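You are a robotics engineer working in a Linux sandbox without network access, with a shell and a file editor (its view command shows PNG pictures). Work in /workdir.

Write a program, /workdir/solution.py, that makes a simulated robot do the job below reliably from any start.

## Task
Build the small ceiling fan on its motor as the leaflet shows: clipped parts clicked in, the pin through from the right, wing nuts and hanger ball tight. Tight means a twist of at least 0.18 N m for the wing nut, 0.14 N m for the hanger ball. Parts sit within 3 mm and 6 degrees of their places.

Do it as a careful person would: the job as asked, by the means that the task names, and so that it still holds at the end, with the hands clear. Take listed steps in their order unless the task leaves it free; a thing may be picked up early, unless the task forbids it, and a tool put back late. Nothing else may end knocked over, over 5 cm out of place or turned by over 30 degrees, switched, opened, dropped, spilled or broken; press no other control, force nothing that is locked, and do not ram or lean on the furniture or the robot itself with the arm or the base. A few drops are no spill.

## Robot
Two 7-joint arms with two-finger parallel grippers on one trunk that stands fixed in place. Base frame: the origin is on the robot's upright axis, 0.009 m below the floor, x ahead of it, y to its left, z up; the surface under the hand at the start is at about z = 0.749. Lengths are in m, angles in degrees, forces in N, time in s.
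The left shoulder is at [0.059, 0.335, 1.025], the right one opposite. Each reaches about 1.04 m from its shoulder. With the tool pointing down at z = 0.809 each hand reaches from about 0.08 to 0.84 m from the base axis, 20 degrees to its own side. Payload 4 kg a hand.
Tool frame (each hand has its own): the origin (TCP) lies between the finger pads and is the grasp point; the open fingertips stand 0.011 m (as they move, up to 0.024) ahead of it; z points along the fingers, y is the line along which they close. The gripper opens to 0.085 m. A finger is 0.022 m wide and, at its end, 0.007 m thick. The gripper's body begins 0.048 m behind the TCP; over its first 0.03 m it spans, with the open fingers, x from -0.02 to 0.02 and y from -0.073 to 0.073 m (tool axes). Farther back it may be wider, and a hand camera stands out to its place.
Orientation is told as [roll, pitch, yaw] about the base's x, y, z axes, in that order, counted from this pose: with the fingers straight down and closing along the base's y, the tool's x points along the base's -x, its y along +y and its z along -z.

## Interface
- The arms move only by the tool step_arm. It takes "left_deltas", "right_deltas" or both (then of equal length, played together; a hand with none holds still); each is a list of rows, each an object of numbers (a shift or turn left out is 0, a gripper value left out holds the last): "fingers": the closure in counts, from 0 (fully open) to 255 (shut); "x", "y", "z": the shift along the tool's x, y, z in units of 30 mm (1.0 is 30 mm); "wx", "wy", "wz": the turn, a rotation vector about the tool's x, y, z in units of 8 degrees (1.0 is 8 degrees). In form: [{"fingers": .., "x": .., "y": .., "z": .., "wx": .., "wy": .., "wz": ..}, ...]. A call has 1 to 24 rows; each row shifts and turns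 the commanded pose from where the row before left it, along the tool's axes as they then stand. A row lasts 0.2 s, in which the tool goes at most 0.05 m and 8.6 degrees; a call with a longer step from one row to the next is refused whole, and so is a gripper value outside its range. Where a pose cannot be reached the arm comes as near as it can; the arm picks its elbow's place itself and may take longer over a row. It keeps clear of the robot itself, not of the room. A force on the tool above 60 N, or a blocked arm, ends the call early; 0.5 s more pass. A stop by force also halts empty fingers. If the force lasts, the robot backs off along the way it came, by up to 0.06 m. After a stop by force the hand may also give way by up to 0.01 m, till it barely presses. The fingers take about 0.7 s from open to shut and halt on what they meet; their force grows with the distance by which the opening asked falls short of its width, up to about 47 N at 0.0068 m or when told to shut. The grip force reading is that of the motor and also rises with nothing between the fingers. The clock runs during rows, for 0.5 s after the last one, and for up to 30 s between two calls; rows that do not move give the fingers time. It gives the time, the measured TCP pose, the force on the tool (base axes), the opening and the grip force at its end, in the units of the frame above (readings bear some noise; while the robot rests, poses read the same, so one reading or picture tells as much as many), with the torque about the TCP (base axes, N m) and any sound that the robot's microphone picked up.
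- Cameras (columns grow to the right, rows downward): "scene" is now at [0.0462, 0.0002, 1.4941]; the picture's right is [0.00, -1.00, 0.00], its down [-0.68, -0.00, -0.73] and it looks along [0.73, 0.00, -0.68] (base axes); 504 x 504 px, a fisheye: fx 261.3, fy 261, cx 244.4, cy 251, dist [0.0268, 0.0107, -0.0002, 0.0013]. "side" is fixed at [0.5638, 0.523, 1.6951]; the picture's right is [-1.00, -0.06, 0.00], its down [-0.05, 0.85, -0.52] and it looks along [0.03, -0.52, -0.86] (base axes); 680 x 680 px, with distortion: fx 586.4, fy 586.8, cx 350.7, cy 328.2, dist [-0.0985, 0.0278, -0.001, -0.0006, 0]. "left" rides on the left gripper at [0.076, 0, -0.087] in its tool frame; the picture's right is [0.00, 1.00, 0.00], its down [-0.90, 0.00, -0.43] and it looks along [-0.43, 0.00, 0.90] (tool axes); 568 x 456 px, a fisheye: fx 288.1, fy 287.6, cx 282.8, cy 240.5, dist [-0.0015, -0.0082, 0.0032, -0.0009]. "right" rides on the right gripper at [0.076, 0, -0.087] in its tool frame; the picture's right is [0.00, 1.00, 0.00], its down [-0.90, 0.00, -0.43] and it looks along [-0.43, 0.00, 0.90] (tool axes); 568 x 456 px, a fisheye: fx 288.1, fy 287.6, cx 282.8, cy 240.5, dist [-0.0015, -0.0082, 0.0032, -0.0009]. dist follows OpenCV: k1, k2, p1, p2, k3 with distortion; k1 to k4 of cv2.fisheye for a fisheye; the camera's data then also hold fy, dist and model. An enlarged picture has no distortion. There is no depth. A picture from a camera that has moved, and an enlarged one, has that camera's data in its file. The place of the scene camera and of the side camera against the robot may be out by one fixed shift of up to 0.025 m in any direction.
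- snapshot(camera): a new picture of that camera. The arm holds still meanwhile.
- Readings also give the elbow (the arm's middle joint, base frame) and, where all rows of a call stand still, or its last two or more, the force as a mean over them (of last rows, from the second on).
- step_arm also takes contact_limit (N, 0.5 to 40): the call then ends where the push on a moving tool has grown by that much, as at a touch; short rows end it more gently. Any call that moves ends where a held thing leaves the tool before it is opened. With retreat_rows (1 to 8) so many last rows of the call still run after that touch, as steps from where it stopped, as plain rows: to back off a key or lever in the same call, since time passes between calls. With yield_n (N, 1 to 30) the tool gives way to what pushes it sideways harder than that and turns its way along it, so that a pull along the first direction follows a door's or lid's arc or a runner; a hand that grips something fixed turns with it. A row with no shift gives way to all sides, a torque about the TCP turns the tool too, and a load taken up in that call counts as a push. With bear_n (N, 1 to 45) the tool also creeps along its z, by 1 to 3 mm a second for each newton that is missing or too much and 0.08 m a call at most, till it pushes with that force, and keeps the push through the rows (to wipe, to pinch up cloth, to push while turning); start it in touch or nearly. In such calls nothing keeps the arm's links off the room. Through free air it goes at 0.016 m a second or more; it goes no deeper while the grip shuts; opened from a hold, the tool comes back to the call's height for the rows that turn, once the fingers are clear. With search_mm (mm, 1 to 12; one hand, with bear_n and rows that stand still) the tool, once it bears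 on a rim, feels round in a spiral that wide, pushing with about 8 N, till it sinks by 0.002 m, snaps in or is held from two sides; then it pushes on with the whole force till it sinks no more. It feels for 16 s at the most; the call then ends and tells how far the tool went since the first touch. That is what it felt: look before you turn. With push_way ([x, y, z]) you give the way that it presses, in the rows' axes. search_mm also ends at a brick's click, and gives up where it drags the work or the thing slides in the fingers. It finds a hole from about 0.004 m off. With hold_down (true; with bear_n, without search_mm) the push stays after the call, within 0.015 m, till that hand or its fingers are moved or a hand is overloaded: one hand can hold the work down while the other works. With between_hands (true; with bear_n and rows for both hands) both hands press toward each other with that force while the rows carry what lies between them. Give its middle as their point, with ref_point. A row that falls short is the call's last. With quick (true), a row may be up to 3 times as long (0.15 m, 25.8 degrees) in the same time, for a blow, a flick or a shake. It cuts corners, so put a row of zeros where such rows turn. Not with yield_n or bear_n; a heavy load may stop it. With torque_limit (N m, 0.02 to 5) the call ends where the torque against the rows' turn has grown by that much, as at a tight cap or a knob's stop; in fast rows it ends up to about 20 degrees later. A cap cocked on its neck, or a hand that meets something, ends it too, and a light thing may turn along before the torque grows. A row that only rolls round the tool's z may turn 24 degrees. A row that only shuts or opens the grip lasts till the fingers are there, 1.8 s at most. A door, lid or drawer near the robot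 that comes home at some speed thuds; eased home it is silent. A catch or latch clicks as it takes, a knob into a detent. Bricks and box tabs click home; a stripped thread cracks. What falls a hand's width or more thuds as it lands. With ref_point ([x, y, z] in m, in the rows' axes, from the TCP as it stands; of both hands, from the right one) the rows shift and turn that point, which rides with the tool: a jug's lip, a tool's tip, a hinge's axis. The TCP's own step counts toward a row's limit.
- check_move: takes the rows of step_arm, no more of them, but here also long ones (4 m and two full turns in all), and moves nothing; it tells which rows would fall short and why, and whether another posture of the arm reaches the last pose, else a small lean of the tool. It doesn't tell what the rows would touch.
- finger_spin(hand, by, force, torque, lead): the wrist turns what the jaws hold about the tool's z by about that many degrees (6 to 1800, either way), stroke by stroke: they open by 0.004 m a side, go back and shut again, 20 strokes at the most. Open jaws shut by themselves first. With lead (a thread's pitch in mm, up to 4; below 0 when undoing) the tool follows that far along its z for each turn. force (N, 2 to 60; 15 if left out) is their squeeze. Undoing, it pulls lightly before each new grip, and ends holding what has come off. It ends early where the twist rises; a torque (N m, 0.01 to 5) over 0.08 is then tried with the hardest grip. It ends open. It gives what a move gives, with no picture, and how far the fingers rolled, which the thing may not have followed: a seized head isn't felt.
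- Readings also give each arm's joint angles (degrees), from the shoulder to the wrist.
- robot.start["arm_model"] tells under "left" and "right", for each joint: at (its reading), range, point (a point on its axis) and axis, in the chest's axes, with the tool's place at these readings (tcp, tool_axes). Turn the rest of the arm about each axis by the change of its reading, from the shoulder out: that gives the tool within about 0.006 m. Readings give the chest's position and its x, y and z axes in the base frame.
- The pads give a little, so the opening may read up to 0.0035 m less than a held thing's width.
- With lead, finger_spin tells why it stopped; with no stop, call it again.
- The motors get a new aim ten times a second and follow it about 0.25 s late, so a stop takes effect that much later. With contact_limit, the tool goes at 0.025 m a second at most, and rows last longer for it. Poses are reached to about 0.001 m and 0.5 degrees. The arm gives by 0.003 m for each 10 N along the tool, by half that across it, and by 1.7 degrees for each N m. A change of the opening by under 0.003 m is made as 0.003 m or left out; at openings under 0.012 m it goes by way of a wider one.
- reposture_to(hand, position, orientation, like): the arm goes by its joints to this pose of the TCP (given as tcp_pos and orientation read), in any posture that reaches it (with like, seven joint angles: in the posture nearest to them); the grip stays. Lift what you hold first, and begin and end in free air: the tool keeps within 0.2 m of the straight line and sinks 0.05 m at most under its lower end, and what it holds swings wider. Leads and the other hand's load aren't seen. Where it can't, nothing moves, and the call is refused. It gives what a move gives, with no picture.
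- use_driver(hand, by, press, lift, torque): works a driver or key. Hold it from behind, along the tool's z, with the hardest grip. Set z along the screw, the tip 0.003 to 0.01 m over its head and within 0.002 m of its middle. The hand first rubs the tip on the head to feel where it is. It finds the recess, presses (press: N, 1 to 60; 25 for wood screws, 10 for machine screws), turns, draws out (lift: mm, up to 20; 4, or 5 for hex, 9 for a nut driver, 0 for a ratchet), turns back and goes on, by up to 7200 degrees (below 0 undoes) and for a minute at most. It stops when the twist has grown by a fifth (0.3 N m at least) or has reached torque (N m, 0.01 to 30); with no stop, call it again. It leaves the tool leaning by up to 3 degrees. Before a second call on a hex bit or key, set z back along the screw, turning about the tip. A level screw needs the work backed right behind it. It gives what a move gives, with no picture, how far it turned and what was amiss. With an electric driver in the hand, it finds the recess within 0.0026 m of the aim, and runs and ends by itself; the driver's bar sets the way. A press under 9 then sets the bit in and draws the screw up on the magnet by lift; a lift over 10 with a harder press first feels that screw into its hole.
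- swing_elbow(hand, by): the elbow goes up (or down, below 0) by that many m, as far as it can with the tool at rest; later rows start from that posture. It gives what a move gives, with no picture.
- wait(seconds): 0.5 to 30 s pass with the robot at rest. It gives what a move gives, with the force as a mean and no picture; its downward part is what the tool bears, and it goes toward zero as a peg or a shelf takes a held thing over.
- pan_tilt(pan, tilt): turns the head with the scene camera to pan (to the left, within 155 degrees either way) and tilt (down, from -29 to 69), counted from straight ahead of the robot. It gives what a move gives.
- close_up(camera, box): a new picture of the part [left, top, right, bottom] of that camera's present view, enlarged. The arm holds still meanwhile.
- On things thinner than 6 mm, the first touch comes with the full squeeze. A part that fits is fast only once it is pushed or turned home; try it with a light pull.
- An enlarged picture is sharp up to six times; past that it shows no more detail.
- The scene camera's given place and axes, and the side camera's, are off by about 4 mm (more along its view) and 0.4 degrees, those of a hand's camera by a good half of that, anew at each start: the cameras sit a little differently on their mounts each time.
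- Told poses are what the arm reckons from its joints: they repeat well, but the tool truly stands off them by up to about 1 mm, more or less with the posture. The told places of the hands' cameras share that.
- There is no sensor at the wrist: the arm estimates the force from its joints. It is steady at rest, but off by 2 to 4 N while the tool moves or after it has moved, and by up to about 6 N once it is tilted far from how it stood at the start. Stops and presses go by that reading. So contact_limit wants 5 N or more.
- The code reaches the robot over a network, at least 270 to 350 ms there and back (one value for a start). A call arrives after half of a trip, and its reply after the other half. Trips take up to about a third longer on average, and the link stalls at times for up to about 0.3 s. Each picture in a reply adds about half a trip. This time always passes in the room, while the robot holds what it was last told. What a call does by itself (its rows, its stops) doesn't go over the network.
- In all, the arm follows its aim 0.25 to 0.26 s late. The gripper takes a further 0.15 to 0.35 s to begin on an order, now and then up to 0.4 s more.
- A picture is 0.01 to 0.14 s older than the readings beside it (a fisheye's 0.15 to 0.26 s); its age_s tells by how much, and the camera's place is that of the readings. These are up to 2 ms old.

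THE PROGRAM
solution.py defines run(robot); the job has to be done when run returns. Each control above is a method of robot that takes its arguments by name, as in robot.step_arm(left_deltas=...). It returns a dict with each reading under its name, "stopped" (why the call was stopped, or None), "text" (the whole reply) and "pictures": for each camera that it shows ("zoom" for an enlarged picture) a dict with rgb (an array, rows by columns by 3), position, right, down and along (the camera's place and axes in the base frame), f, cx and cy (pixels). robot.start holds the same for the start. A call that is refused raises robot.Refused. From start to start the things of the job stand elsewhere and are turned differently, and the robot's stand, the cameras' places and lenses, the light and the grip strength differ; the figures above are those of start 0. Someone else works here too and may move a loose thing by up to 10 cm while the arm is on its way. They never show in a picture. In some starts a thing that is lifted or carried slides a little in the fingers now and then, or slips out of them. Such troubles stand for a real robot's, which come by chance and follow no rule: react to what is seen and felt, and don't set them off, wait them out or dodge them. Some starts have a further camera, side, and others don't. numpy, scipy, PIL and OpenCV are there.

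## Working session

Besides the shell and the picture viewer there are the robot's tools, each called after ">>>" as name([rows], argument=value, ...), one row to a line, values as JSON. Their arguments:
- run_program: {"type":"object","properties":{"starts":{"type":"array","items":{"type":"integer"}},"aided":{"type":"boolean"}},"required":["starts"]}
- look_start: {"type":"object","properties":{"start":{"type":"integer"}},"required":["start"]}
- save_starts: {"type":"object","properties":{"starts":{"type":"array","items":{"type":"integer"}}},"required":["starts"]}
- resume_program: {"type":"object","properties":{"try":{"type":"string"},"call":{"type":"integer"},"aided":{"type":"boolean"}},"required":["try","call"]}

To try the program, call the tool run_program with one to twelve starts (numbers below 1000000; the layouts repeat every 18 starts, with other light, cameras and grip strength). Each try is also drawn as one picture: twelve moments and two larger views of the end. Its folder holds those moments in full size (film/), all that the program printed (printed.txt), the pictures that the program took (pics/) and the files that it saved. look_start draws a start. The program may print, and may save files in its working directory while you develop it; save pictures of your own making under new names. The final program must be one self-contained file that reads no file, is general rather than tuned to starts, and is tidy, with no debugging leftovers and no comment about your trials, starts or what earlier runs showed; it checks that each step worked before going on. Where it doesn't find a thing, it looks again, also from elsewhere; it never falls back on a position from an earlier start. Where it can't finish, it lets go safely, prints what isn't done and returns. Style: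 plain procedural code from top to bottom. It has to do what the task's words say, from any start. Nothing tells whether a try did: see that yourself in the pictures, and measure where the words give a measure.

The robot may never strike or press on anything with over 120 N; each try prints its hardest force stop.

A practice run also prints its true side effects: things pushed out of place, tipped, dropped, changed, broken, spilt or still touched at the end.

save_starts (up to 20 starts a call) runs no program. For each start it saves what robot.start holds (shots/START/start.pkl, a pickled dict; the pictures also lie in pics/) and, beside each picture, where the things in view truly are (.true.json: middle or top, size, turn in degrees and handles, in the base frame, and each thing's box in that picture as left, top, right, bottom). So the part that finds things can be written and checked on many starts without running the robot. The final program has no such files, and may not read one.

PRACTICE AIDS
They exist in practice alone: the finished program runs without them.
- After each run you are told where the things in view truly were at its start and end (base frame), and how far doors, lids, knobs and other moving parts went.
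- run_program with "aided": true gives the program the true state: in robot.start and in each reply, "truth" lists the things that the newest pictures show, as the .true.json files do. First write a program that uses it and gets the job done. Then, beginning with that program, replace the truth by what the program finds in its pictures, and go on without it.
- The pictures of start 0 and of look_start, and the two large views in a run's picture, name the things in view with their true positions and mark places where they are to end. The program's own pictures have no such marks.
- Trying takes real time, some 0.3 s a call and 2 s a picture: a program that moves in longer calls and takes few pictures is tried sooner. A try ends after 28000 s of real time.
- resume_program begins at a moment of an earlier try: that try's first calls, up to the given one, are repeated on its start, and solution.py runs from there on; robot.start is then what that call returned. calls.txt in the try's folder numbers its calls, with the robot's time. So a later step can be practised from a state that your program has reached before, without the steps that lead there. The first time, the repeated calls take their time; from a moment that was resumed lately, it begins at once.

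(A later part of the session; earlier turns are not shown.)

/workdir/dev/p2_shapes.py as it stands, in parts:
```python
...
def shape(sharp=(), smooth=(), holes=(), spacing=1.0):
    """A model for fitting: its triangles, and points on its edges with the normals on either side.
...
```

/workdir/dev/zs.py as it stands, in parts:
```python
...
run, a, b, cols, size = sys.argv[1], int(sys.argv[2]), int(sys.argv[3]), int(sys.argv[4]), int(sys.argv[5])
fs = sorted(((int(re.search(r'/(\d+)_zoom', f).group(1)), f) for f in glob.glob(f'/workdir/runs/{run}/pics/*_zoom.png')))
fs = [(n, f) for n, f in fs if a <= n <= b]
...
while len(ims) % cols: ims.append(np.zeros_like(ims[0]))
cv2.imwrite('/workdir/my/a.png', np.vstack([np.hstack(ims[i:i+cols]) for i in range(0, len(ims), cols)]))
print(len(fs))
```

```bash
cd /workdir && cat dev/p6*.py
```

```text
# ---------------------------------------------------------------- moving clear of things

def all_but(thing):
    return [rival for rival in STATE["things"] if rival is not thing]


def obstacles(things):
    models = {"motor": MOTOR, "bench": JIG, "leaflet": LEAFLET}
    fixed = [moved(STATE[key], model["cloud"]) for key, model in models.items()]
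    return np.concatenate(fixed + [cloud_of(thing["name"], thing["pose"]) for thing in things])


def height_map(points, spread):
    """A function that tells how high the points rise within the spread of any places."""
    def cells(places):
        return tuple(np.moveaxis(np.clip(places[..., :2] / 5 + 300, 0, 599).astype(int), -1, 0))

    heights = np.full((600, 600), STATE["bench"][2, 3], np.float32)
    np.maximum.at(heights, cells(points), points[:, 2].astype(np.float32))
    heights = cv2.dilate(heights, cv2.getStructuringElement(cv2.MORPH_ELLIPSE, (2 * int(spread / 5) + 1,) * 2))
    return lambda places: heights[cells(places)]


def room(points, pose, width, most=10.0):
    """How near the gripper comes to any of the points, up to the given distance."""
    local, boxes = moved(inverse(pose), points), gripper_boxes(width)
    local[:, 1] = abs(local[:, 1])
    lows, highs = boxes[:, 0::2], boxes[:, 1::2]
    local = local[np.all((local > lows.min(0) - most) & (local < highs.max(0) + most), 1)][:, None]
    return np.sqrt(np.sum((local - np.clip(local, lows, highs)) ** 2, 2).min(initial=most ** 2))


def swing_over(hand, goal, width):
    """Swings the arm round its shoulder, over all that stands in the way; gives the pose above the goal.

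    A part is carried gently, and no higher than it has to go.
    """
    load, pace, slope = STATE["load"], 45, 0
    body = np.concatenate([gripper_points(opening(hand), 5), gripper_points(width, 5)])
    if load and load["hand"] == hand:
        held, pace, slope = cloud_of(load["thing"]["name"], inverse(load["pose"]))[::11], 28, 0.6
        body = np.concatenate([body, *(moved(turn(Y * droop), held) for droop in (-18, 0, 18))])
    twist = read(hand, "joint angles")[6] * (1 if hand == "right" else -1)
    start, end = to_polar(hand, tool(hand), twist), to_polar(hand, goal, posture(hand, goal)[3])
    course = np.linspace(start, end, 80)
    if "bench" in STATE:
        points = np.array([moved(from_polar(hand, values), body) for values in course])
        heights = height_map(obstacles(all_but(load and load["thing"])), 20)(points)
        lifts = (np.maximum(heights, STATE["bench"][2, 3] + 40) + 20 - points[..., 2]).max(1)
        dips = slope * np.linalg.norm(points[:, None, 0, :2] - points[:, 0, :2], axis=2)
        course[:, 2] = np.maximum(course[:, 2], ((course[:, 2] + lifts) * (lifts > 0) - dips).max(1))
    poses = [from_polar(hand, values) for values in course]
    path = line(tool(hand), poses[0], pace)
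    for pose, following in zip(poses, poses[1:]):
        if len(line(path[-1], following, pace)) > 1:
            path += line(path[-1], pose, pace)
    sweep(hand, path + poses[-1:])
    note("   joints", hand, read(hand, "joint angles").round(), np.round(posture(hand, poses[-1])[:4]), "minbend %.0f" % posture(hand, np.array(poses))[2].min())
    return poses[-1]


def travel(hand, goal, then=(), width=None):
    """Takes the hand to the goal and on along further poses; the fingers take their opening before it comes down.

    An arm that has twisted itself up on the way is first straightened out in free air.
    """
    width = opening(hand) if width is None else width
    above = swing_over(hand, goal, width)
    joints = read(hand, "joint angles")
    if joints[5] < 0 or abs(joints[2]) > 75 or gap(tool(hand), above)[1] > 5:
        note("UNTANGLE")
        free_air = standby(hand, 0)
        swing_over(hand, free_air, width)
        reposture(hand, free_air)
        above = swing_over(hand, goal, width)
    if gap(tool(hand), above)[0] > 30 or gap(tool(hand), above)[1] > 10:
        raise Failed("the arm fell short")
    if abs(width - opening(hand)) > 1.5 and not STATE["load"]:
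        fingers(hand, width)
    sweep(hand, [within_reach(hand, pose) for pose in (above, goal, *then)])


def standby(hand, aside):
    """A pose high above the bench, so many degrees out to the hand's own side."""
    facing = heading(STATE["bench"][:3, 0]) if "bench" in STATE else 0
    return from_polar(hand, [facing + (aside if hand == "left" else -aside), 440, 1040, 0, 0, 0])


def park(hand):
    if gap(tool(hand), standby(hand, 70))[0] > 70:
        travel(hand, standby(hand, 70))


# ---------------------------------------------------------------- looking

MOUNT = shift(76, 0, -87) @ turn(Y * -25.36) @ turn(Z * 90)


def zoom(hand, point, half):
    """An enlarged picture from the hand's camera that shows so many mm to either side of the point."""
    call("wait", seconds=0.5)
    lens = STATE["start"]["pictures"][hand]
    local = moved(inverse(tool(hand) @ MOUNT @ STATE["correction"][hand]), point)
    middle = [lens["cx"], lens["cy"]] + lens["f"] * np.radians(between(local, Z)) * unit(local[:2])
    radius = np.clip(lens["f"] * np.arctan(half / np.linalg.norm(local)), 44, 160)
    middle = np.clip(middle, radius, np.array(lens["rgb"].shape[1::-1]) - 1 - radius)
    reply = call("close_up", camera=hand, box=[int(v) for v in (*middle - radius, *middle + radius)])
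    view = view_of(reply["pictures"]["zoom"], STATE["correction"][hand])
    return view | {"camera": hand, "gripper": [moved(tool(hand), gripper_solid(opening(hand)))]}


ASPECTS = np.array([(slant, side, aside) for slant in span(55, 5) for side in span(120, 15) for aside in (0, 10, 20)])
STANCES = np.array([turn(Z * side) @ turn(Y * (slant + aside)) @ turn(Z * 90) @ DOWN for slant, side, aside in ASPECTS])
SIGHTLINES = np.array([(turn(Z * side) @ turn(Y * slant))[:3, 2] for slant, side, _ in ASPECTS])


def sightline(slant, bearing):
    """The direction from a thing to a camera, with the bearing counted in the bench's frame."""
    return (STATE["bench"] @ turn(Z * bearing) @ turn(Y * slant))[:3, 2]


def viewpoint(hand, point, distance, direction=Z):
    """An easy, safe pose from which the camera sees the point from about this direction, and its cost."""
    outward = turn(Z * heading(point - shoulder(hand)))
    poses = STANCES.copy()
    poses[:, :3, 3] = SIGHTLINES * distance
    poses = shift(*point) @ outward @ poses @ inverse(MOUNT)
    costs = (strain(hand, poses) + (between(moved(outward, SIGHTLINES), direction) / 15) ** 2
             + np.sum((ASPECTS[:, 1:] / [110, 30]) ** 2, 1))
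    points = obstacles(STATE["things"])[::3]
    for index in np.argsort(costs)[:np.isfinite(costs).sum()]:
        pose = poses[index]
        if moved(pose, gripper_points(85))[:, 2].min() > STATE["bench"][2, 3] + 40 and room(points, pose, 85, 26) > 25:
            return pose, costs[index]
    return None, np.inf


def look(hand, point, distance, half, direction=Z):
    pose, _ = viewpoint(hand, point, distance, direction)
    if pose is None:
        raise Failed("there is no place to look from")
    park(other(hand))
    travel(hand, pose, width=85)
    return zoom(hand, point, half)


def outlooks(thing, hand, points, middle, distance):
    """Ways to look at these points of the thing: the direction asked, its cost, the true one and the share hidden."""
    blockers, options = np.concatenate(fixed_solids() + [solid_of(rival) for rival in all_but(thing)]), []
    for way in [sightline(slant, bearing) for slant in (15, 30, 45) for bearing in range(0, 360, 45)]:
        pose, cost = viewpoint(hand, middle, distance, way)
        if cost < 50:
            eye = (pose @ MOUNT)[:3, 3]
            options.append((way, cost, unit(eye - middle), hidden(eye, points, blockers).mean()))
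    if not options:
        raise Failed(f"the {thing['name']} cannot be looked at")
    return options


def look_twice(thing):
    """Two close views of the thing, from directions well apart in which little hides it."""
    name, radius, middle = thing["name"], PARTS[thing["name"]]["radius"], middle_of(thing["name"], thing["pose"])
    hand, points = nearer_hand(middle), cloud_of(name, thing["pose"])[::20] + 2 * Z
    options = [(way, cost + between(way, Z) / 30 + 15 * unseen + STATE["random"].uniform(0, STATE["failures"]), sight)
               for way, cost, sight, unseen in outlooks(thing, hand, points, middle, 230 + radius)]
    first = min(options, key=second)
    last = min(options, key=lambda option: option[1] + (min(between(option[2], first[2]) - 40, 0) / 8) ** 2)
    return [look(hand, middle, 230 + radius, 20 + radius, option[0]) for option in (first, last)]


def nearer_hand(point):
    """The hand that looks at this point more easily, with a liking for the one that is already out."""
    return min(STATE["hands"], key=lambda hand: np.linalg.norm(point - shoulder(hand))
               + 0.4 * np.linalg.norm(point - tool(hand)[:3, 3]))


def set_motor(pose):
    STATE["motor"] = shift(*pose[:3, 3]) @ turn(Z * heading(pose[:3, 0]))
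    STATE["bench"] = STATE["motor"] @ shift(0, 0, -MOTOR_HEIGHT)


def find_motor():
    """Looks round with the head till it sees the motor."""
    for pan, tilt in ((0, 48), (-40, 48), (40, 48), (-20, 40), (20, 40), (-75, 48), (75, 48), (0, 56)):
        call("pan_tilt", pan=pan, tilt=tilt)
        picture = call("close_up", camera="scene", box=[134, 141, 354, 361])["pictures"]["zoom"]
        view = view_of(picture) | {"camera": ("scene", pan, tilt)}
        motor, score = match_motor(view, 795)
        if score > 0.45:
            set_motor(motor)
            STATE["leaflet"] = match_leaflet(view)
            return view
    raise Failed("the motor is nowhere in sight")


def measure_motor(hand):
    """Looks at the motor from four sides, which also tells how the hand's camera truly sits."""
    views = [look(hand, STATE["motor"][:3, 3], 290, 160)]
    heights = STATE["motor"][2, 3] + np.array(span(30))
    motor, _ = max((match_motor(views[0], height) for height in heights), key=second)
    motor, _ = fit(MOTOR, motor, views, [9, 9, 20, 0.3, 0.3, 5], 4)
    views += [look(hand, motor[:3, 3], 290, 115, sightline(*way)) for way in ((40, 95), (30, 180), (40, -95))]
    motor, correction, support = calibrate(views, motor)
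    if support < 0.25:
        raise Failed("the motor could not be measured")
    STATE["correction"][hand] = correction
    return motor


def refit(thing, views, slack=(4, 4, 6, 6, 6, 6), scope=4.0):
    """Fits the thing anew to those of the views that show it, and gives the support."""
    name, middle = thing["name"], middle_of(thing["name"], thing["pose"])
    views = sorted((view for view in views if in_picture(view, project(view, middle))),
                   key=lambda view: np.linalg.norm(view["pose"][:3, 3] - middle))[:4] or views[:1]
    blockers = fixed_solids() + [solid_of(rival) for rival in all_but(thing)]
    thing["pose"], support = fit(PARTS[name]["model"], thing["pose"], views, slack, scope, blockers=blockers)
    return support


def settled(name, pose):
    """The pose, laid exactly into the rest that it is close to.

    A lying nut is levelled at its lower wing. The downrod stands only in slots, which run along the bench's x.
    """
    kind, middle, floor, dip = PARTS[name], middle_of(name, pose), STATE["bench"][2, 3], 0
    if name == "pin":
        back = Z if abs(pose[2, 0]) < 0.9 else -STATE["bench"][:3, 0]
        pose = pose @ turn(X * -heading(back @ pose[:3, [2, 1]]))
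    if name == "downrod" and pose[2, 2] > 0.97:
        pose = pose @ turn(Z * (heading(STATE["bench"][:3, 0]) - heading(pose[:3, 0])))
    if name in ON_ROD and abs(pose[2, 2]) < 0.9:
        pose = pose @ turn(Z * heading(-pose[2]))
    if name == "wing nut" and abs(pose[2, 2]) < 0.7:
        pose, dip = pose @ turn(Z * heading(-pose[2])), min(18 * abs(pose[2, 1]), 4.8)
    for rest in kind["rests"] if name not in ("blade", "downrod") else ():
        up = pose[:3, :3] @ rest[2, :3]
        for perch in (0, kind["perch"]):
            rise = floor + perch + middle_of(name, rest)[2] - middle[2]
            if between(up, Z) < {"pin": 3, "wing nut": 13}.get(name, 8) and -4 < -rise < 2:
                return shift(0, 0, rise - dip * (abs(rest[2, 2]) < 0.1)) @ about(middle, swing(up, Z)) @ pose
    return afloat(name, shift(0, 0, -dip) @ pose)


def afloat(name, pose):
    """The pose, raised where the part would reach into the bench."""
    return shift(0, 0, max(STATE["bench"][2, 3] - cloud_of(name, pose)[:, 2].min(), 0)) @ pose


def turned_over(thing):
    return thing["pose"] @ about(PARTS[thing["name"]]["middle"], X * 180)


def mix_ups(name, pose):
    """The pose and those that are easily taken for it."""
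    if name == "wing nut" and pose[2, 2] > 0.9:
        return [pose @ spin for spin in ROUND[:12]]
    if name == "downrod" and pose[2, 2] < 0.9:
        return [pose @ about(72 * Z, X * flip) @ shift(0, 0, slide) @ spin
                for flip in (0, 180) for slide in span(18, 6) for spin in ROUND[:12:2]]
    return [pose]


def inspect(thing):
    """Measures a thing from two sides; it is struck off where it is not there."""
    name = thing["name"]
    thing["pose"] = expected = afloat(name, thing["pose"])
    middle, views, on_seat = middle_of(name, expected), look_twice(thing), np.isfinite(nearest_seat(thing)[1])
    evidence = evidence_for(name, views[0], all_but(thing)) * (not on_seat)
    thing["pose"], merit = recognise(name, views, evidence, project(views[0], middle), 12,
                                     cloud_of(name, expected)[:, 2].min(), mix_ups(name, expected))
    support = refit(thing, views, scope=2)
    if name == "wing nut" and merit > 0.3:
        support += 0.06  # its polished faces mirror the bench, so its edges are faint
    if support < 0.36 and not thing["fast"]:
        pose, rival = recognise_tumbled(name, views, all_but(thing), middle)
        note("TUMBLED" if rival > support + 0.05 else "tumble", support, rival, gap(pose, thing["pose"]))
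        if rival > support + 0.05:
            thing["pose"], support = pose, rival
    if name in ("blade", "clamp") and thing["pose"][2, 2] < 0:
        thing["pose"] = turned_over(thing)
    note("inspect", name, on_seat, merit, support, middle_of(name, thing["pose"]) - middle, "low", cloud_of(name, thing["pose"])[:, 2].min() - STATE["bench"][2, 3], "tilt", between(thing["pose"][:3, 2], Z))
    keep("insa", views[0], [thing]), keep("insb", views[1], [thing])
    if support < 0.25 and not thing["fast"]:
        STATE.update(things=all_but(thing), surveyed=False)
        raise Failed(f"the {name} is not where it was")
    thing["sure"] = np.linalg.norm(middle_of(name, thing["pose"]) - middle) < 15
    if thing["sure"] and name in ("capacitor", "terminal block") and not thing["fast"]:
        find_top(thing)


def find_top(thing):
    """Turns a block's pose so that its z points out of the face with the screws or the print."""
    strip = np.dstack([*np.meshgrid(np.linspace(-3.5, 3.5, 20), np.linspace(-11, 11, 60)), np.zeros((60, 20))])
    poses, votes = [thing["pose"], turned_over(thing)], [0.0, 0.0]
    for number, pose in enumerate(poses):
        top, normal, hand = pose @ shift(*2 * PARTS[thing["name"]]["middle"]), pose[:3, 2], nearer_hand(pose[:3, 3])
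        if normal[2] < -0.5:
            continue
        options = outlooks(thing, hand, moved(top, strip.reshape(-1, 3)[::7] * [1.7, 1.5, 1]), top[:3, 3], 230)
        way, clarity = max(((way, normal @ sight - 2 * unseen - cost / 200) for way, cost, sight, unseen in options),
                           key=second)
        view = look(hand, top[:3, 3], 230, 30, way)
        tones = np.log(sample(view["rgb"], project(view, moved(top, strip))) + 8)[..., 2]
        pattern = np.mean(np.std(tones - ndimage.gaussian_filter1d(tones, 8, axis=0), axis=0))
        note("top", thing["name"], pattern, clarity)
        keep("top", view, [thing])
        votes[number] = np.log(pattern / 0.07 + 0.01) * np.clip(clarity - 0.1, 0, 0.4)
    thing["pose"] = poses[int(np.argmax(votes))]


def confirmed(thing, views):
    """Measures a thing that was spotted in the views. A doubtful one has to stand up to a close look."""
    refit(thing, views)
    try:
        if thing["merit"] < 0.82:
            inspect(thing)
    except Failed:
        note("REFUTED", thing["name"])
        STATE["things"] = all_but(thing)
        return False
    return True


def survey():
    """Finds all loose things anew, looking from other sides too while any is missing."""
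    for number, slant in enumerate((25 * (STATE["failures"] > 3), 25, 40)):
        direction = sightline(slant, STATE["random"].uniform(90, 270))
        middle = STATE["bench"] @ shift(*STATE["random"].uniform([10, -30], [50, 30]))
        places = [moved(middle, [x * (-1) ** row, 400 - 225 * row, 0]) for row in range(5) for x in (-150, 0, 150)]
        views, refuted = [look(nearer_hand(place), place, 420, 190, direction) for place in places], []
        if not number:
            STATE["leaflet"], _ = fit(LEAFLET, STATE["leaflet"] @ shift(-5), views, [15, 15, 0.01, 0.01, 0.01, 3], 20)
            STATE["things"] = [thing for thing in STATE["things"] if thing["fitted"] or nearest_seat(thing)[1] < np.inf]
        for keen in (False, True, True, True):
            found = take_stock(views, refuted, keen)
            STATE["things"] += found
            if found: note("stock", number, keen, [(thing["name"], round(thing["merit"], 2)) for thing in found if keen or thing["merit"] < 0.85], "MISSING", [name for name in PARTS if missing(name, STATE["things"])])
            refuted += [lead for lead, thing in zip(map(dict, found), found) if not confirmed(thing, views)]
        if not any(missing(name, STATE["things"]) for name in PARTS):
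            break
    STATE["surveyed"] = True
```

```bash
cd /workdir && cat dev/p7*.py
```

```text
# ---------------------------------------------------------------- the parts' seats

ROUND = [turn(Z * angle) for angle in range(0, 360, 15)]

# In the leaflet's order: the part's place (on the motor, or on each of its arms), the turns that make no
# difference, how far before that place the part begins to go on, and how far before it the hand lets go.
SEATS = {
    "terminal block": (shift(-26), ROUND[::12], 6, 2),
    "capacitor": (shift(26), ROUND[::12], 6, 2),
    "blade": (shift(), ROUND[:1], 21, 0),
    "clamp": (shift(0, 0, 4.9), ROUND[::12], 16, 0),
    "wing nut": (shift(0, 0, 10.9), ROUND, 10, 5.2),
    "downrod": (shift(), ROUND[::12], 32, 0),
    "pin": (shift(0, -8.55, 18.8) @ turn(Z * 90), [turn(X * angle) for angle in span(30)], 30, 7),
    "yoke cover": (shift(), ROUND, 126, 0),
    "canopy": (shift(0, 0, 55.5), ROUND, 71, 0),
    "hanger ball": (shift(0, 0, 110.8), ROUND, 14.5, 5.5),
}
ON_ROD = ("yoke cover", "canopy", "hanger ball")


def fitted_things():
    return [thing for thing in STATE["things"] if thing["fitted"]]


def taken_seats(name):
    return [thing["pose"] for thing in fitted_things() if thing["name"] == name]


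def free_seats(name):
    (seat, turns), taken = SEATS[name][:2], taken_seats(name)
    seats = [STATE["motor"] @ base @ seat for base in (ARMS if PARTS[name]["count"] == 4 else [np.eye(4)])]
    return [seat @ twist for seat in seats if all(gap(seat, pose)[0] > 30 for pose in taken) for twist in turns]


def way_out(name):
    """The direction from which the part comes to its seat."""
    return -STATE["motor"][:3, 1] if name == "pin" else Z


def nearest_seat(thing):
    """The seat, and how far the thing has yet to go in to it: infinitely far unless it is in line."""
    pose, way = settled(thing["name"], thing["pose"]), way_out(thing["name"])
    seat = min(free_seats(thing["name"]), key=lambda seat: sum(gap(seat, pose)))
    offset = (pose - seat)[:3, 3]
    in_line = np.linalg.norm(np.cross(offset, way)) < 3 and offset @ way > -3 and gap(seat, pose)[1] < 12
    return seat, offset @ way if in_line else np.inf


def blade_points(seats):
    return np.concatenate([np.zeros((0, 3)), *(cloud_of("blade", seat) for seat in seats)])


def covered(thing, seats, margin=20):
    """Whether blades on these seats would stand over the thing."""
    points = cloud_of(thing["name"], thing["pose"])
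    return np.any(height_map(blade_points(seats), margin)(points) > points[:, 2] + 15)


# ---------------------------------------------------------------- choosing grips

def resting_places(thing, rests, count):
    """Poses in which the thing could be put down on the open bench, clear of the fan's blades."""
    name, floor, random = thing["name"], STATE["bench"][2, 3], STATE["random"]
    points = obstacles(all_but(thing))
    fan = blade_points(STATE["motor"] @ ARMS)
    heights = height_map(points, 8) if name == "blade" else height_map(np.concatenate([points, fan]), 35)
    places, outline = [], PARTS[name]["model"]["cloud"][::9]
    for _ in range(30 * count):
        local = (shift(random.uniform(-180, 230), random.uniform(-520, 520)) @ turn(Z * random.uniform(0, 360))
                 @ rests[random.integers(len(rests))])
        on_bench = moved(local, outline)[:, 0].min() > -222
        if on_bench and heights(moved(STATE["bench"] @ local, outline)).max() < floor + 1:
            places.append(STATE["bench"] @ local)
            if len(places) == count:
                break
    return places


def makeshift_grips(name, pose):
    """Grips from all sides on a small part just as it lies. The more askew they meet it, the more they cost."""
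    holds = []
    for spin in np.arange(0, 180, 15) + heading(pose[:3, np.abs(pose[2, :3]).argmin()]):
        frame = inverse(pose) @ shift(*middle_of(name, pose)) @ turn(Z * spin)
        points = cloud_of(name, inverse(frame))
        patches = [points[side * points[:, 1] > (side * points[:, 1]).max() - 0.7] for side in (1, -1)]
        a, b = (np.r_[patch[:, :2].mean(0), np.percentile(patch[:, 2], 70)] for patch in patches)
        anchor, skew = frame @ shift(*(a + b)[:2] / 2, min(a[2], b[2])), np.hypot(*(a - b)[::2])
        holds += grips(anchor, round(np.ptp(points[:, 1])), span(65, 13), (3.5,), cost=1 + skew / 3, seats=False)
    return holds


def lift_off_bench(poses, width):
    """How much these tool poses must be raised for the gripper to clear the bench."""
    boxes, up = gripper_boxes(width), poses[..., 2, :3].copy()
    up[..., 1] = -abs(up[..., 1])
    lowest = (np.maximum(up, 0) @ boxes[:, 0::2].T + np.minimum(up, 0) @ boxes[:, 1::2].T).min(-1)
    return np.maximum(STATE["bench"][2, 3] - 0.3 - lowest - poses[..., 2, 3], 0)


def over_bench(pose, width):
    return shift(0, 0, lift_off_bench(pose, width)) @ pose


def best_access(points, pose, width, ways):
    """The cost, the direction of approach and the opening with which the gripper best gets to the pose."""
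    best, points = (np.inf, None, None), points[np.linalg.norm(points - moved(pose, -70 * Z), axis=1) < 190]
    for spare in (14, 7):
        jaw = min(width + spare, 85)
        for way in ways:
            free = spare / 2
            for back, up in ((0, 0), (10, 0), (25, 0), (45, 0), (70, 0), (55, 20), (55, 45)):
                free = room(points, shift(*way * back + Z * up) @ pose, jaw, free) if free > 0.3 else 0
            if free > 3:
                return 0, way, jaw
            if free > 0.3 and 3 / free - 1 < best[0]:
                best = (3 / free - 1, way, jaw)
    return best


def grip_costs(name, places, final, holds):
    """For each place (rows) and each hand and grip (columns): the costs of taking the part and of leaving it."""
    poses = places[:, None] @ holds["pose"]
    lifts, leans = np.zeros(poses.shape[:2]), between(poses[..., :3, 2], -Z)
    for width in np.unique(holds["width"]):
        lifts[:, holds["width"] == width] = lift_off_bench(poses[:, holds["width"] == width], width)
    possible = (leans < 68) & (lifts < 3)
    slants = between((poses[final] @ MOUNT)[..., :3, 3] - places[final, None, :3, 3], way_out(name))
    take, put, doubts = [], [], np.zeros(lifts.shape)
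    for grasp in STATE["tried"]:
        doubts[0] += 5 * (np.linalg.norm((poses[0] - grasp) / [0.4, 0.4, 0.4, 40], axis=(1, 2)) < 1)
    for hand in STATE["hands"]:
        costs = np.full(lifts.shape, np.inf)
        costs[possible] = strain(hand, poses[possible]) + (leans[possible] / 50) ** 2
        take.append(costs + holds["cost"] + doubts + np.where(lifts < 1.5, 2 * lifts, np.inf))
        costs += 0.4 * lifts + np.linalg.norm(places[:, None, :3, 3] - places[0, :3, 3], axis=2) / 600
        costs += (abs(between(places[:, :3, 2], Z) - 20) < 5)[:, None]
        costs[~holds["seats"] & (final[:, None] | (abs(poses[..., 2, 1]) > 0.15))] = np.inf
        costs[final] += (slants / 45) ** 2 + strain(hand, shift(*way_out(name) * SEATS[name][2]) @ poses[final])
        put.append(costs)
    return np.hstack(take), np.hstack(put)


def cheapest_route(take, put, final, direct):
    """The cost and the legs (from, column, to) of the cheapest way from place 0 to a final place."""
    onward = np.where(final, 0, np.inf)
    for _ in range(3):
        onward = np.where(final, 0, (take + (put + onward[:, None]).min(0)).min(1) + 3)
        onward[0] = np.inf
    legs, costs, place = [], [], 0
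    while not final[place]:
        totals = take[place] + put + np.where(final & (not direct and not legs), np.inf, onward)[:, None]
        target, column = np.unravel_index(totals.argmin(), totals.shape)
        if np.isinf(totals.min()):
            return np.inf, []
        legs.append((place, column, target))
        costs.append(totals.min())
        place = target
    return costs[0], legs


def plan_over(thing, seats, stopovers, choice, direct):
    """The first move of the cheapest way to a seat with these grips; at stopovers the grip or hand is changed."""
    name, around, access = thing["name"], obstacles(all_but(thing)), {}
    holds = {key: np.array([hold[key] for hold in choice]) for key in choice[0]}
    ends = [shift(*way_out(name) * SEATS[name][3]) @ seat for seat in seats]
    places = np.array([settled(name, thing["pose"]), *ends, *stopovers])
    final = np.repeat([False, True, False], [1, len(seats), len(stopovers)])
    take, put = grip_costs(name, places, final, holds)
    for _ in range(1500):
        cost, legs = cheapest_route(take, put, final, direct)
        if not legs:
            break
        stops = [(place, column % len(choice)) for start, column, end in legs for place in (start, end)]
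        if all(stop in access for stop in stops):
            _, column, end = legs[0]
            return choice[column % len(choice)] | {
                "thing": thing, "hand": STATE["hands"][column // len(choice)], "cost": cost, "final": final[end],
                "take": access[stops[0]], "put": access[stops[1]], "place": [None, *seats, *stopovers][end]}
        for place, hold in set(stops) - set(access):
            pose = over_bench(places[place] @ holds["pose"][hold], holds["width"][hold])
            ways = [way_out(name)] if final[place] else [Z, -pose[:3, 2]]
            ways += [] if place else [unit(-pose[:3, 2] * [1, 1, 0.3])]
            points = np.concatenate([around, cloud_of(name, places[place])])
            toll, *access[place, hold] = best_access(points, pose, holds["width"][hold], ways)
            take[place, hold::len(choice)] += toll
            put[place, hold::len(choice)] += toll
    return {"cost": np.inf}


def plan(thing, direct=True):
    """The next move for the thing: straight to its seat if that is easy, else by way of the open bench."""
    name, kind, pose = thing["name"], PARTS[thing["name"]], settled(thing["name"], thing["pose"])
    seats, rests = free_seats(name), kind["layings"]
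    if name == "blade":
        if covered(thing, taken_seats(name), 5):
            return {"cost": np.inf}
        loose = [rival for rival in all_but(thing) if not rival["fitted"]]
        seats = [seat for seat in seats if not any(covered(rival, [seat]) for rival in loose)] or seats
    move = plan_over(thing, seats, [], kind["grips"], direct)
    if move["cost"] > 11:
        move = plan_over(thing, seats, resting_places(thing, rests, 300), kind["grips"], direct)
    if move["cost"] > 20 and kind["radius"] < 30:
        as_it_lies = shift(*-pose[:2, 3], -cloud_of(name, pose)[:, 2].min()) @ pose
        rival = plan_over(thing, seats, resting_places(thing, [*rests, as_it_lies], 400),
                          kind["grips"] + makeshift_grips(name, pose), direct)
        move = min(move, rival, key=lambda move: move["cost"])
    note("plan", name, {key: move.get(key) for key in ("hand", "cost", "final", "seats", "width", "take", "put")})
    return move


def easiest(courses, costs, width, things):
    """The hand and the course of tool poses that suit best, among those that leave the gripper room."""
    costs = np.array([strain(hand, courses).mean(1) + costs + gap(tool(hand), courses[0, 0])[0] / 1000
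                      for hand in STATE["hands"]])
    costs += STATE["random"].uniform(0, 0.5 * STATE["failures"], costs.shape)
    points = obstacles(things)
    points = points[np.linalg.norm(points - courses[..., :3, 3].mean((0, 1)), axis=1) < 250]
    for index in np.argsort(costs, None)[:np.isfinite(costs).sum()]:
        course = courses[index % len(courses)]
        if all(room(points, pose, width, 3) > 2 for pose in course):
            return STATE["hands"][index // len(courses)], course
    raise Failed("no hand gets there")


def touches(face, leans, rolls=(0,)):
    """Tool poses in which the shut fingertips touch a face (a pose with z out of its middle), flat or by an edge."""
    tips = [turn(Y * lean) @ DOWN @ shift(aside, 0, -fingertip(0)) @ turn(Z * roll) for lean in leans for roll in rolls
            for aside in ([(6.8 if roll else 10.5) * np.sign(lean)] if lean else [0, 3, -3])]
    return np.concatenate([face @ spin @ tips for spin in ROUND])


def trail(name, pose, point, pull):
    """The poses that a part goes through while this point of it is drawn across the bench."""
    poses, count = [], int(np.linalg.norm(pull) / 5)
    for share in np.arange(count) / count:
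        lever = (point + pull * share - middle_of(name, pose)) * [1, 1, 0]
        spin = np.cross(lever, pull / count) / (lever @ lever + (0.42 * PARTS[name]["radius"]) ** 2)
        pose = shift(*pull / count) @ about(point + pull * share, np.degrees(spin)) @ pose
        poses.append(pose)
    return poses


def pull_on(name, pose, hooked):
    """A random pull on the part, by its top or hooked behind it: where to touch, the pull and the part's poses."""
    random, cloud, floor = STATE["random"], cloud_of(name, pose), STATE["bench"][2, 3]
    facing = turn(Z * random.uniform(0, 360))
    way = facing[:3, 0]
    pull = way * random.uniform(25, 70 + PARTS[name]["radius"])
    if hooked:
        middle = middle_of(name, pose)
        point = middle + way * (np.min((cloud - middle) @ way) - random.uniform(3, 16))
        return shift(*point[:2], floor + 4.5) @ facing, pull, trail(name, pose, middle, pull)
    for point in random.choice(cloud, (99, 2)).mean(1):
        nearby = cloud[np.linalg.norm((cloud - point)[:, :2], axis=1) < 5]
        if len(nearby) >= 20:
            break
    return shift(*point[:2], nearby[:, 2].max(initial=floor)) @ facing, pull, trail(name, pose, point, pull)


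def plan_drag(thing):
    """A hand and a course on which its shut fingertips draw the thing to where it is easier to take.

    The hand turns as the thing would by itself, so it does not matter how well the fingertips cling to it.
    """
    name, start, floor, options = thing["name"], thing["pose"], STATE["bench"][2, 3], []
    pose, points, small = settled(name, start), obstacles(all_but(thing)), PARTS[name]["radius"] < 30
    cloud, around, tall = cloud_of(name, pose), KDTree(points), KDTree(points[points[:, 2] > floor + 25, :2])
    for hooked in STATE["random"].random(800) < 0.6 * small:
        face, pull, poses = pull_on(name, pose, hooked)
        outlines = [cloud_of(name, later)[::5] for later in poses]
        if (moved(inverse(STATE["bench"]), middle_of(name, poses[-1]))[0] < -200
                or any(around.query(outline + 4 * Z, distance_upper_bound=2)[0].min() < 2 for outline in outlines[1:])):
            continue
        motions = np.array(poses[::-4][::-1]) @ inverse(pose)
        tips = [tip for tip in STATE["random"].choice(touches(face, span(60), (0, 90)), 80)
                if not hooked or (3 < room(cloud, tip, 0) < 9 and min(abs(face[:3, 0] @ tip[:3, :2])) < 0.3)]
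        if not tips:
            continue
        courses = np.array([[shift(0, 0, 40) @ tip @ shift(0, 0, -50), tip @ shift(0, 0, -50), tip @ shift(0, 0, -14),
                             tip, *motions @ tip] for tip in tips])
        try:
            hand, course = easiest(courses, between(courses[:, 0, :3, 2], -Z) / 30, 0, all_but(thing))
        except Failed:
            continue
        clearance = min(tall.query(outlines[-1][:, :2])[0].min(), 60)
        options.append(((hand, course, poses[-1]), np.linalg.norm(pull) / 30 - clearance / 6 - 8 * hooked))
        if len(options) == 50:
            break
    if not options:
        raise Failed(f"the {name} can be neither taken nor drawn out")
    rated = []
    for option, cost in sorted(options, key=second)[:8 if small else 50]:
        thing["pose"] = option[2]
        rated.append((option, cost + min(plan(thing)["cost"], 60)))
    thing["pose"] = start
    note("drag options", len(options), sorted(round(cost) for _, cost in rated))
    return min(rated, key=second)[0]
```

```bash
cd /workdir && python3 - <<'EOF'
import cv2, numpy as np
R='/workdir/runs/043_start404814/'
ims=[]
for f in ['film/05_1438s.png','film/06_1964s.png']:
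    im=cv2.imread(R+f); print(im.shape)
    h,w=im.shape[:2]
    im=im[int(h*.33):int(h*.66), int(w*.31):int(w*.64)]
    ims.append(cv2.resize(im,(520,520),interpolation=cv2.INTER_CUBIC))
for n in (824,860,1000,1114):
    im=cv2.resize(cv2.imread(R+f'pics/{n}_zoom.png'),(520,520)); cv2.putText(im,str(n),(3,14),0,.5,(0,255,255),1); ims.append(im)
cv2.imwrite('my/a.png',np.vstack([np.hstack(ims[:3]),np.hstack(ims[3:])]))
EOF
grep -n close_up runs/043_start404814/calls.txt | awk '{print NR, $0}' | sed -n 120,185p | awk '{printf "%s %s | ", $2, $3}'; ls runs/043_start404814/pics/*_zoom.png | sed 's/.*\///; s/_zoom.png//' | sort -n | sed -n 120,185p | tr '\n' ' '
```

```text
(400, 640, 3)
(400, 640, 3)
654:654 1193.8 | 662:662 1203.9 | 666:666 1209.7 | 674:674 1218.8 | 679:679 1225.9 | 683:683 1232.3 | 688:688 1241.7 | 697:697 1252.4 | 701:701 1259.3 | 707:707 1266.9 | 712:712 1275.8 | 716:716 1281.7 | 721:721 1289.2 | 728:728 1298.0 | 732:732 1306.4 | 740:740 1315.3 | 745:745 1324.2 | 749:749 1330.1 | 754:754 1339.0 | 762:762 1349.2 | 766:766 1357.3 | 774:774 1368.1 | 779:779 1378.0 | 783:783 1383.6 | 788:788 1394.3 | 797:797 1404.7 | 801:801 1413.6 | 809:809 1422.4 | 876:876 1591.5 | 880:880 1597.3 | 884:884 1604.8 | 888:888 1612.1 | 893:893 1624.1 | 900:900 1633.8 | 904:904 1642.6 | 909:909 1648.8 | 914:914 1657.9 | 918:918 1663.8 | 923:923 1672.5 | 932:932 1682.8 | 937:937 1693.6 | 941:941 1698.9 | 945:945 1703.5 | 953:953 1712.5 | 1020:1020 1877.2 | 1024:1024 1883.0 | 1028:1028 1890.1 | 1032:1032 1897.2 | 1037:1037 1905.1 | 1045:1045 1914.8 | 1049:1049 1922.2 | 1053:1053 1926.6 | 1057:1057 1931.5 | 1066:1066 1941.9 | 1071:1071 1948.0 | 1075:1075 1954.0 | 1080:1080 1968.4 | 1087:1087 1977.2 | 1091:1091 1985.2 | 1099:1099 1994.3 | 1105:1105 2006.3 | 1109:1109 2013.9 | 1149:1149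 2101.6 | 1153:1153 2107.6 | 1157:1157 2114.2 | 1161:1161 2120.2 | 710 718 722 730 735 740 745 754 758 764 769 773 778 786 790 798 803 807 812 820 824 833 838 842 847 856 860 868 937 942 946 950 955 962 966 971 976 980 985 995 1000 1004 1008 1016 1085 1089 1093 1097 1102 1110 1114 1118 1122 1131 1136 1140 1146 1153 1157 1165 1171 1175 1216 1220 1224 1228 
```

View /workdir/my/a.png

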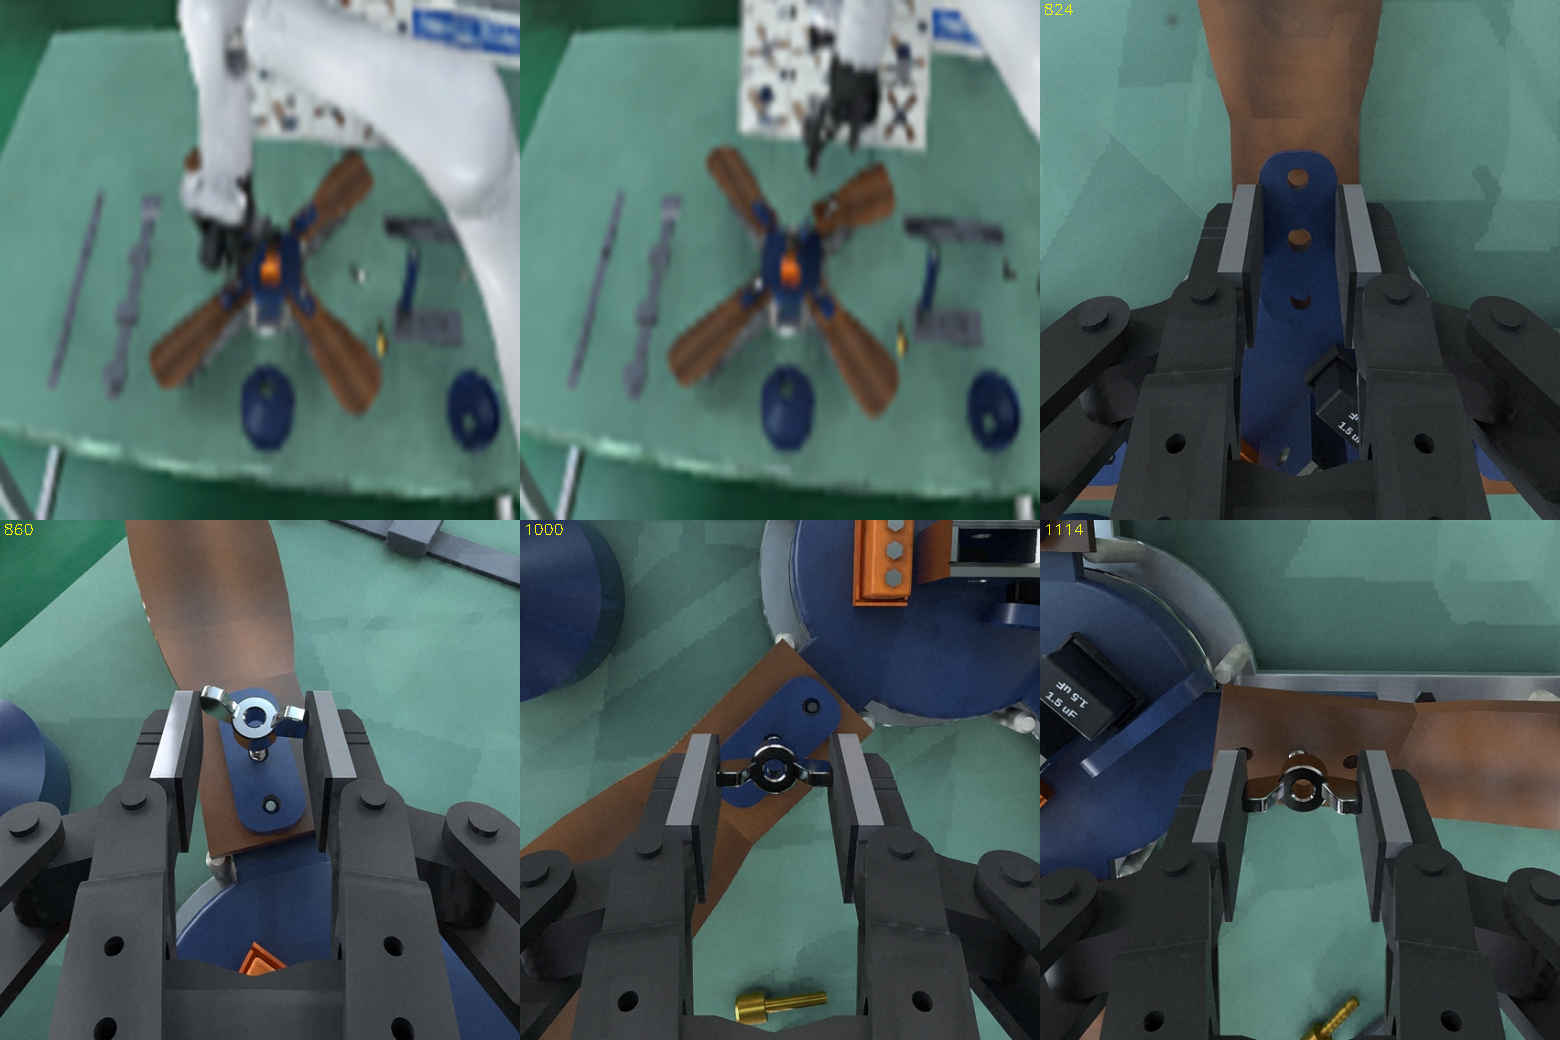

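```bash
cd /workdir && sed -n 860,940p runs/043_start404814/calls.txt | awk '{printf "%s %s %s| ", $1,$2,substr($4,1,4)}'; cat > solution.py <<'EOF'
def run(robot):
    print(robot.start["text"][:900])
    robot.close_up(camera="scene", box=[164, 171, 324, 331])
    robot.snapshot(camera="right")
EOF
```

```text
860 1560.7 step| 861 1562.0 step| 862 1566.5 step| 863 1571.2 step| 864 1572.4 step| 865 1574.2 step| 866 1575.4 step| 867 1578.0 step| 868 1579.5 step| 869 1581.6 step| 870 1583.1 step| 871 1584.3 step| 872 1587.1 step| 873 1588.7 step| 874 1589.8 step| 875 1591.1 wait| 876 1591.5 clos| 877 1594.4 step| 878 1595.6 step| 879 1596.9 wait| 880 1597.3 clos| 881 1602.0 step| 882 1603.2 step| 883 1604.5 wait| 884 1604.8 clos| 885 1609.3 step| 886 1610.5 step| 887 1611.8 wait| 888 1612.1 clos| 889 1618.7 step| 890 1620.3 step| 891 1622.4 step| 892 1623.7 wait| 893 1624.1 clos| 894 1626.0 step| 895 1627.0 step| 896 1629.3 step| 897 1631.0 step| 898 1632.1 step| 899 1633.4 wait| 900 1633.8 clos| 901 1639.4 step| 902 1641.0 step| 903 1642.3 wait| 904 1642.6 clos| 905 1644.1 step| 906 1645.6 step| 907 1647.2 step| 908 1648.5 wait| 909 1648.8 clos| 910 1653.5 step| 911 1655.0 step| 912 1656.3 step| 913 1657.6 wait| 914 1657.9 clos| 915 1660.8 step| 916 1662.0 step| 917 1663.3 wait| 918 1663.8 clos| 919 1667.6 step| 920 1669.2 step| 921 1670.7 step| 922 1672.1 wait| 923 1672.5 clos| 924 1673.7 step| 925 1674.7 step| 926 1675.8 step| 927 1677.3 step| 928 1678.3 step| 929 1679.9 step| 930 1681.3 step| 931 1682.6 wait| 932 1682.8 clos| 933 1688.7 step| 934 1690.5 step| 935 1692.0 step| 936 1693.3 wait| 937 1693.6 clos| 938 1696.1 step| 939 1697.3 step| 940 1698.6 wait| 
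```

>>> resume_program(try="043_start404814", call=893)

```text
start 404814: the program ran to its end; ended at 1625 s after 2 calls; force stops 0; side effects: none; picture: runs/044_start404814/film.png
truly, at the start (base frame, m): small blade middle [0.498, 0.401, 0.748], turned -92.0 degrees; blade clamp middle [0.766, -0.208, 0.756], turned -10.0 degrees; small blade middle [0.717, 0.412, 0.757], turned -81.0 degrees; blade clamp middle [0.762, -0.27, 0.756], turned -4.0 degrees; small blade middle [0.639, 0.198, 0.745], turned 176.0 degrees; blade clamp middle [0.762, -0.323, 0.756], turned -5.0 degrees; small blade middle [0.856, 0.218, 0.748], turned 73.0 degrees; blade clamp middle [0.754, -0.388, 0.756], turned -6.0 degrees; short downrod middle [0.611, -0.207, 0.807], turned -94.0 degrees; clevis pin middle [0.592, -0.165, 0.745], turned -175.0 degrees; yoke cover middle [0.484, -0.19, 0.767], turned -107.0 degrees; ceiling canopy middle [0.474, -0.308, 0.756], turned -91.0 degrees; wing nut middle [0.683, -0.131, 0.746], turned 57.0 degrees; wing nut middle [0.79, -0.154, 0.746], turned 76.0 degrees; wing nut middle [0.683, -0.343, 0.748], turned -33.0 degrees; wing nut middle [0.688, -0.398, 0.746], turned 29.0 degrees
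truly, at the end (base frame, m): small blade middle [0.758, -0.089, 0.794], turned -57.0 degrees; blade clamp middle [0.695, 0.011, 0.803], turned 168.0 degrees; small blade middle [0.546, -0.066, 0.794], turned -140.0 degrees; blade clamp middle [0.599, -0.021, 0.8], turned 40.0 degrees; small blade middle [0.566, 0.153, 0.794], turned 129.0 degrees; blade clamp middle [0.609, 0.1, 0.8], turned -51.0 degrees; small blade middle [0.783, 0.134, 0.794], turned 41.0 degrees; blade clamp middle [0.73, 0.089, 0.8], turned 41.0 degrees; short downrod middle [0.611, -0.207, 0.807], turned -94.0 degrees; clevis pin middle [0.592, -0.165, 0.745], turned -175.0 degrees; yoke cover middle [0.492, 0.038, 0.767], turned -152.0 degrees; ceiling canopy middle [0.474, -0.308, 0.756], turned -91.0 degrees; wing nut middle [0.683, -0.131, 0.746], turned 57.0 degrees; wing nut middle [0.609, 0.1, 0.812], turned 128.0 degrees; wing nut middle [0.683, -0.343, 0.748], turned -33.0 degrees; wing nut middle [0.688, -0.398, 0.746], turned 29.0 degrees
3.45 times; it has an f, cx and cy of its own
```

>>> resume_program(try="043_start404814", call=888)

```text
start 404814: the program ran to its end; ended at 1613 s after 2 calls; force stops 0; side effects: none; picture: runs/045_start404814/film.png
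truly, at the start (base frame, m): small blade middle [0.498, 0.401, 0.748], turned -92.0 degrees; blade clamp middle [0.766, -0.208, 0.756], turned -10.0 degrees; small blade middle [0.717, 0.412, 0.757], turned -81.0 degrees; blade clamp middle [0.762, -0.27, 0.756], turned -4.0 degrees; small blade middle [0.639, 0.198, 0.745], turned 176.0 degrees; blade clamp middle [0.762, -0.323, 0.756], turned -5.0 degrees; small blade middle [0.856, 0.218, 0.748], turned 73.0 degrees; blade clamp middle [0.754, -0.388, 0.756], turned -6.0 degrees; short downrod middle [0.611, -0.207, 0.807], turned -94.0 degrees; clevis pin middle [0.592, -0.165, 0.745], turned -175.0 degrees; yoke cover middle [0.484, -0.19, 0.767], turned -107.0 degrees; ceiling canopy middle [0.474, -0.308, 0.756], turned -91.0 degrees; wing nut middle [0.683, -0.131, 0.746], turned 57.0 degrees; wing nut middle [0.79, -0.154, 0.746], turned 76.0 degrees; wing nut middle [0.683, -0.343, 0.748], turned -33.0 degrees; wing nut middle [0.688, -0.398, 0.746], turned 29.0 degrees
truly, at the end (base frame, m): small blade middle [0.758, -0.089, 0.794], turned -57.0 degrees; blade clamp middle [0.695, 0.011, 0.803], turned 168.0 degrees; small blade middle [0.546, -0.066, 0.794], turned -140.0 degrees; blade clamp middle [0.599, -0.021, 0.8], turned 40.0 degrees; small blade middle [0.566, 0.153, 0.794], turned 129.0 degrees; blade clamp middle [0.609, 0.1, 0.8], turned -51.0 degrees; small blade middle [0.783, 0.134, 0.794], turned 41.0 degrees; blade clamp middle [0.73, 0.089, 0.8], turned 41.0 degrees; short downrod middle [0.611, -0.207, 0.807], turned -94.0 degrees; clevis pin middle [0.592, -0.165, 0.745], turned -175.0 degrees; yoke cover middle [0.492, 0.038, 0.767], turned -152.0 degrees; ceiling canopy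 middle [0.474, -0.308, 0.756], turned -91.0 degrees; wing nut middle [0.683, -0.131, 0.746], turned 57.0 degrees; wing nut middle [0.609, 0.1, 0.812], turned 128.0 degrees; wing nut middle [0.683, -0.343, 0.748], turned -33.0 degrees; wing nut middle [0.688, -0.398, 0.746], turned 29.0 degrees
6.34 times; it has an f, cx and cy of its own
```

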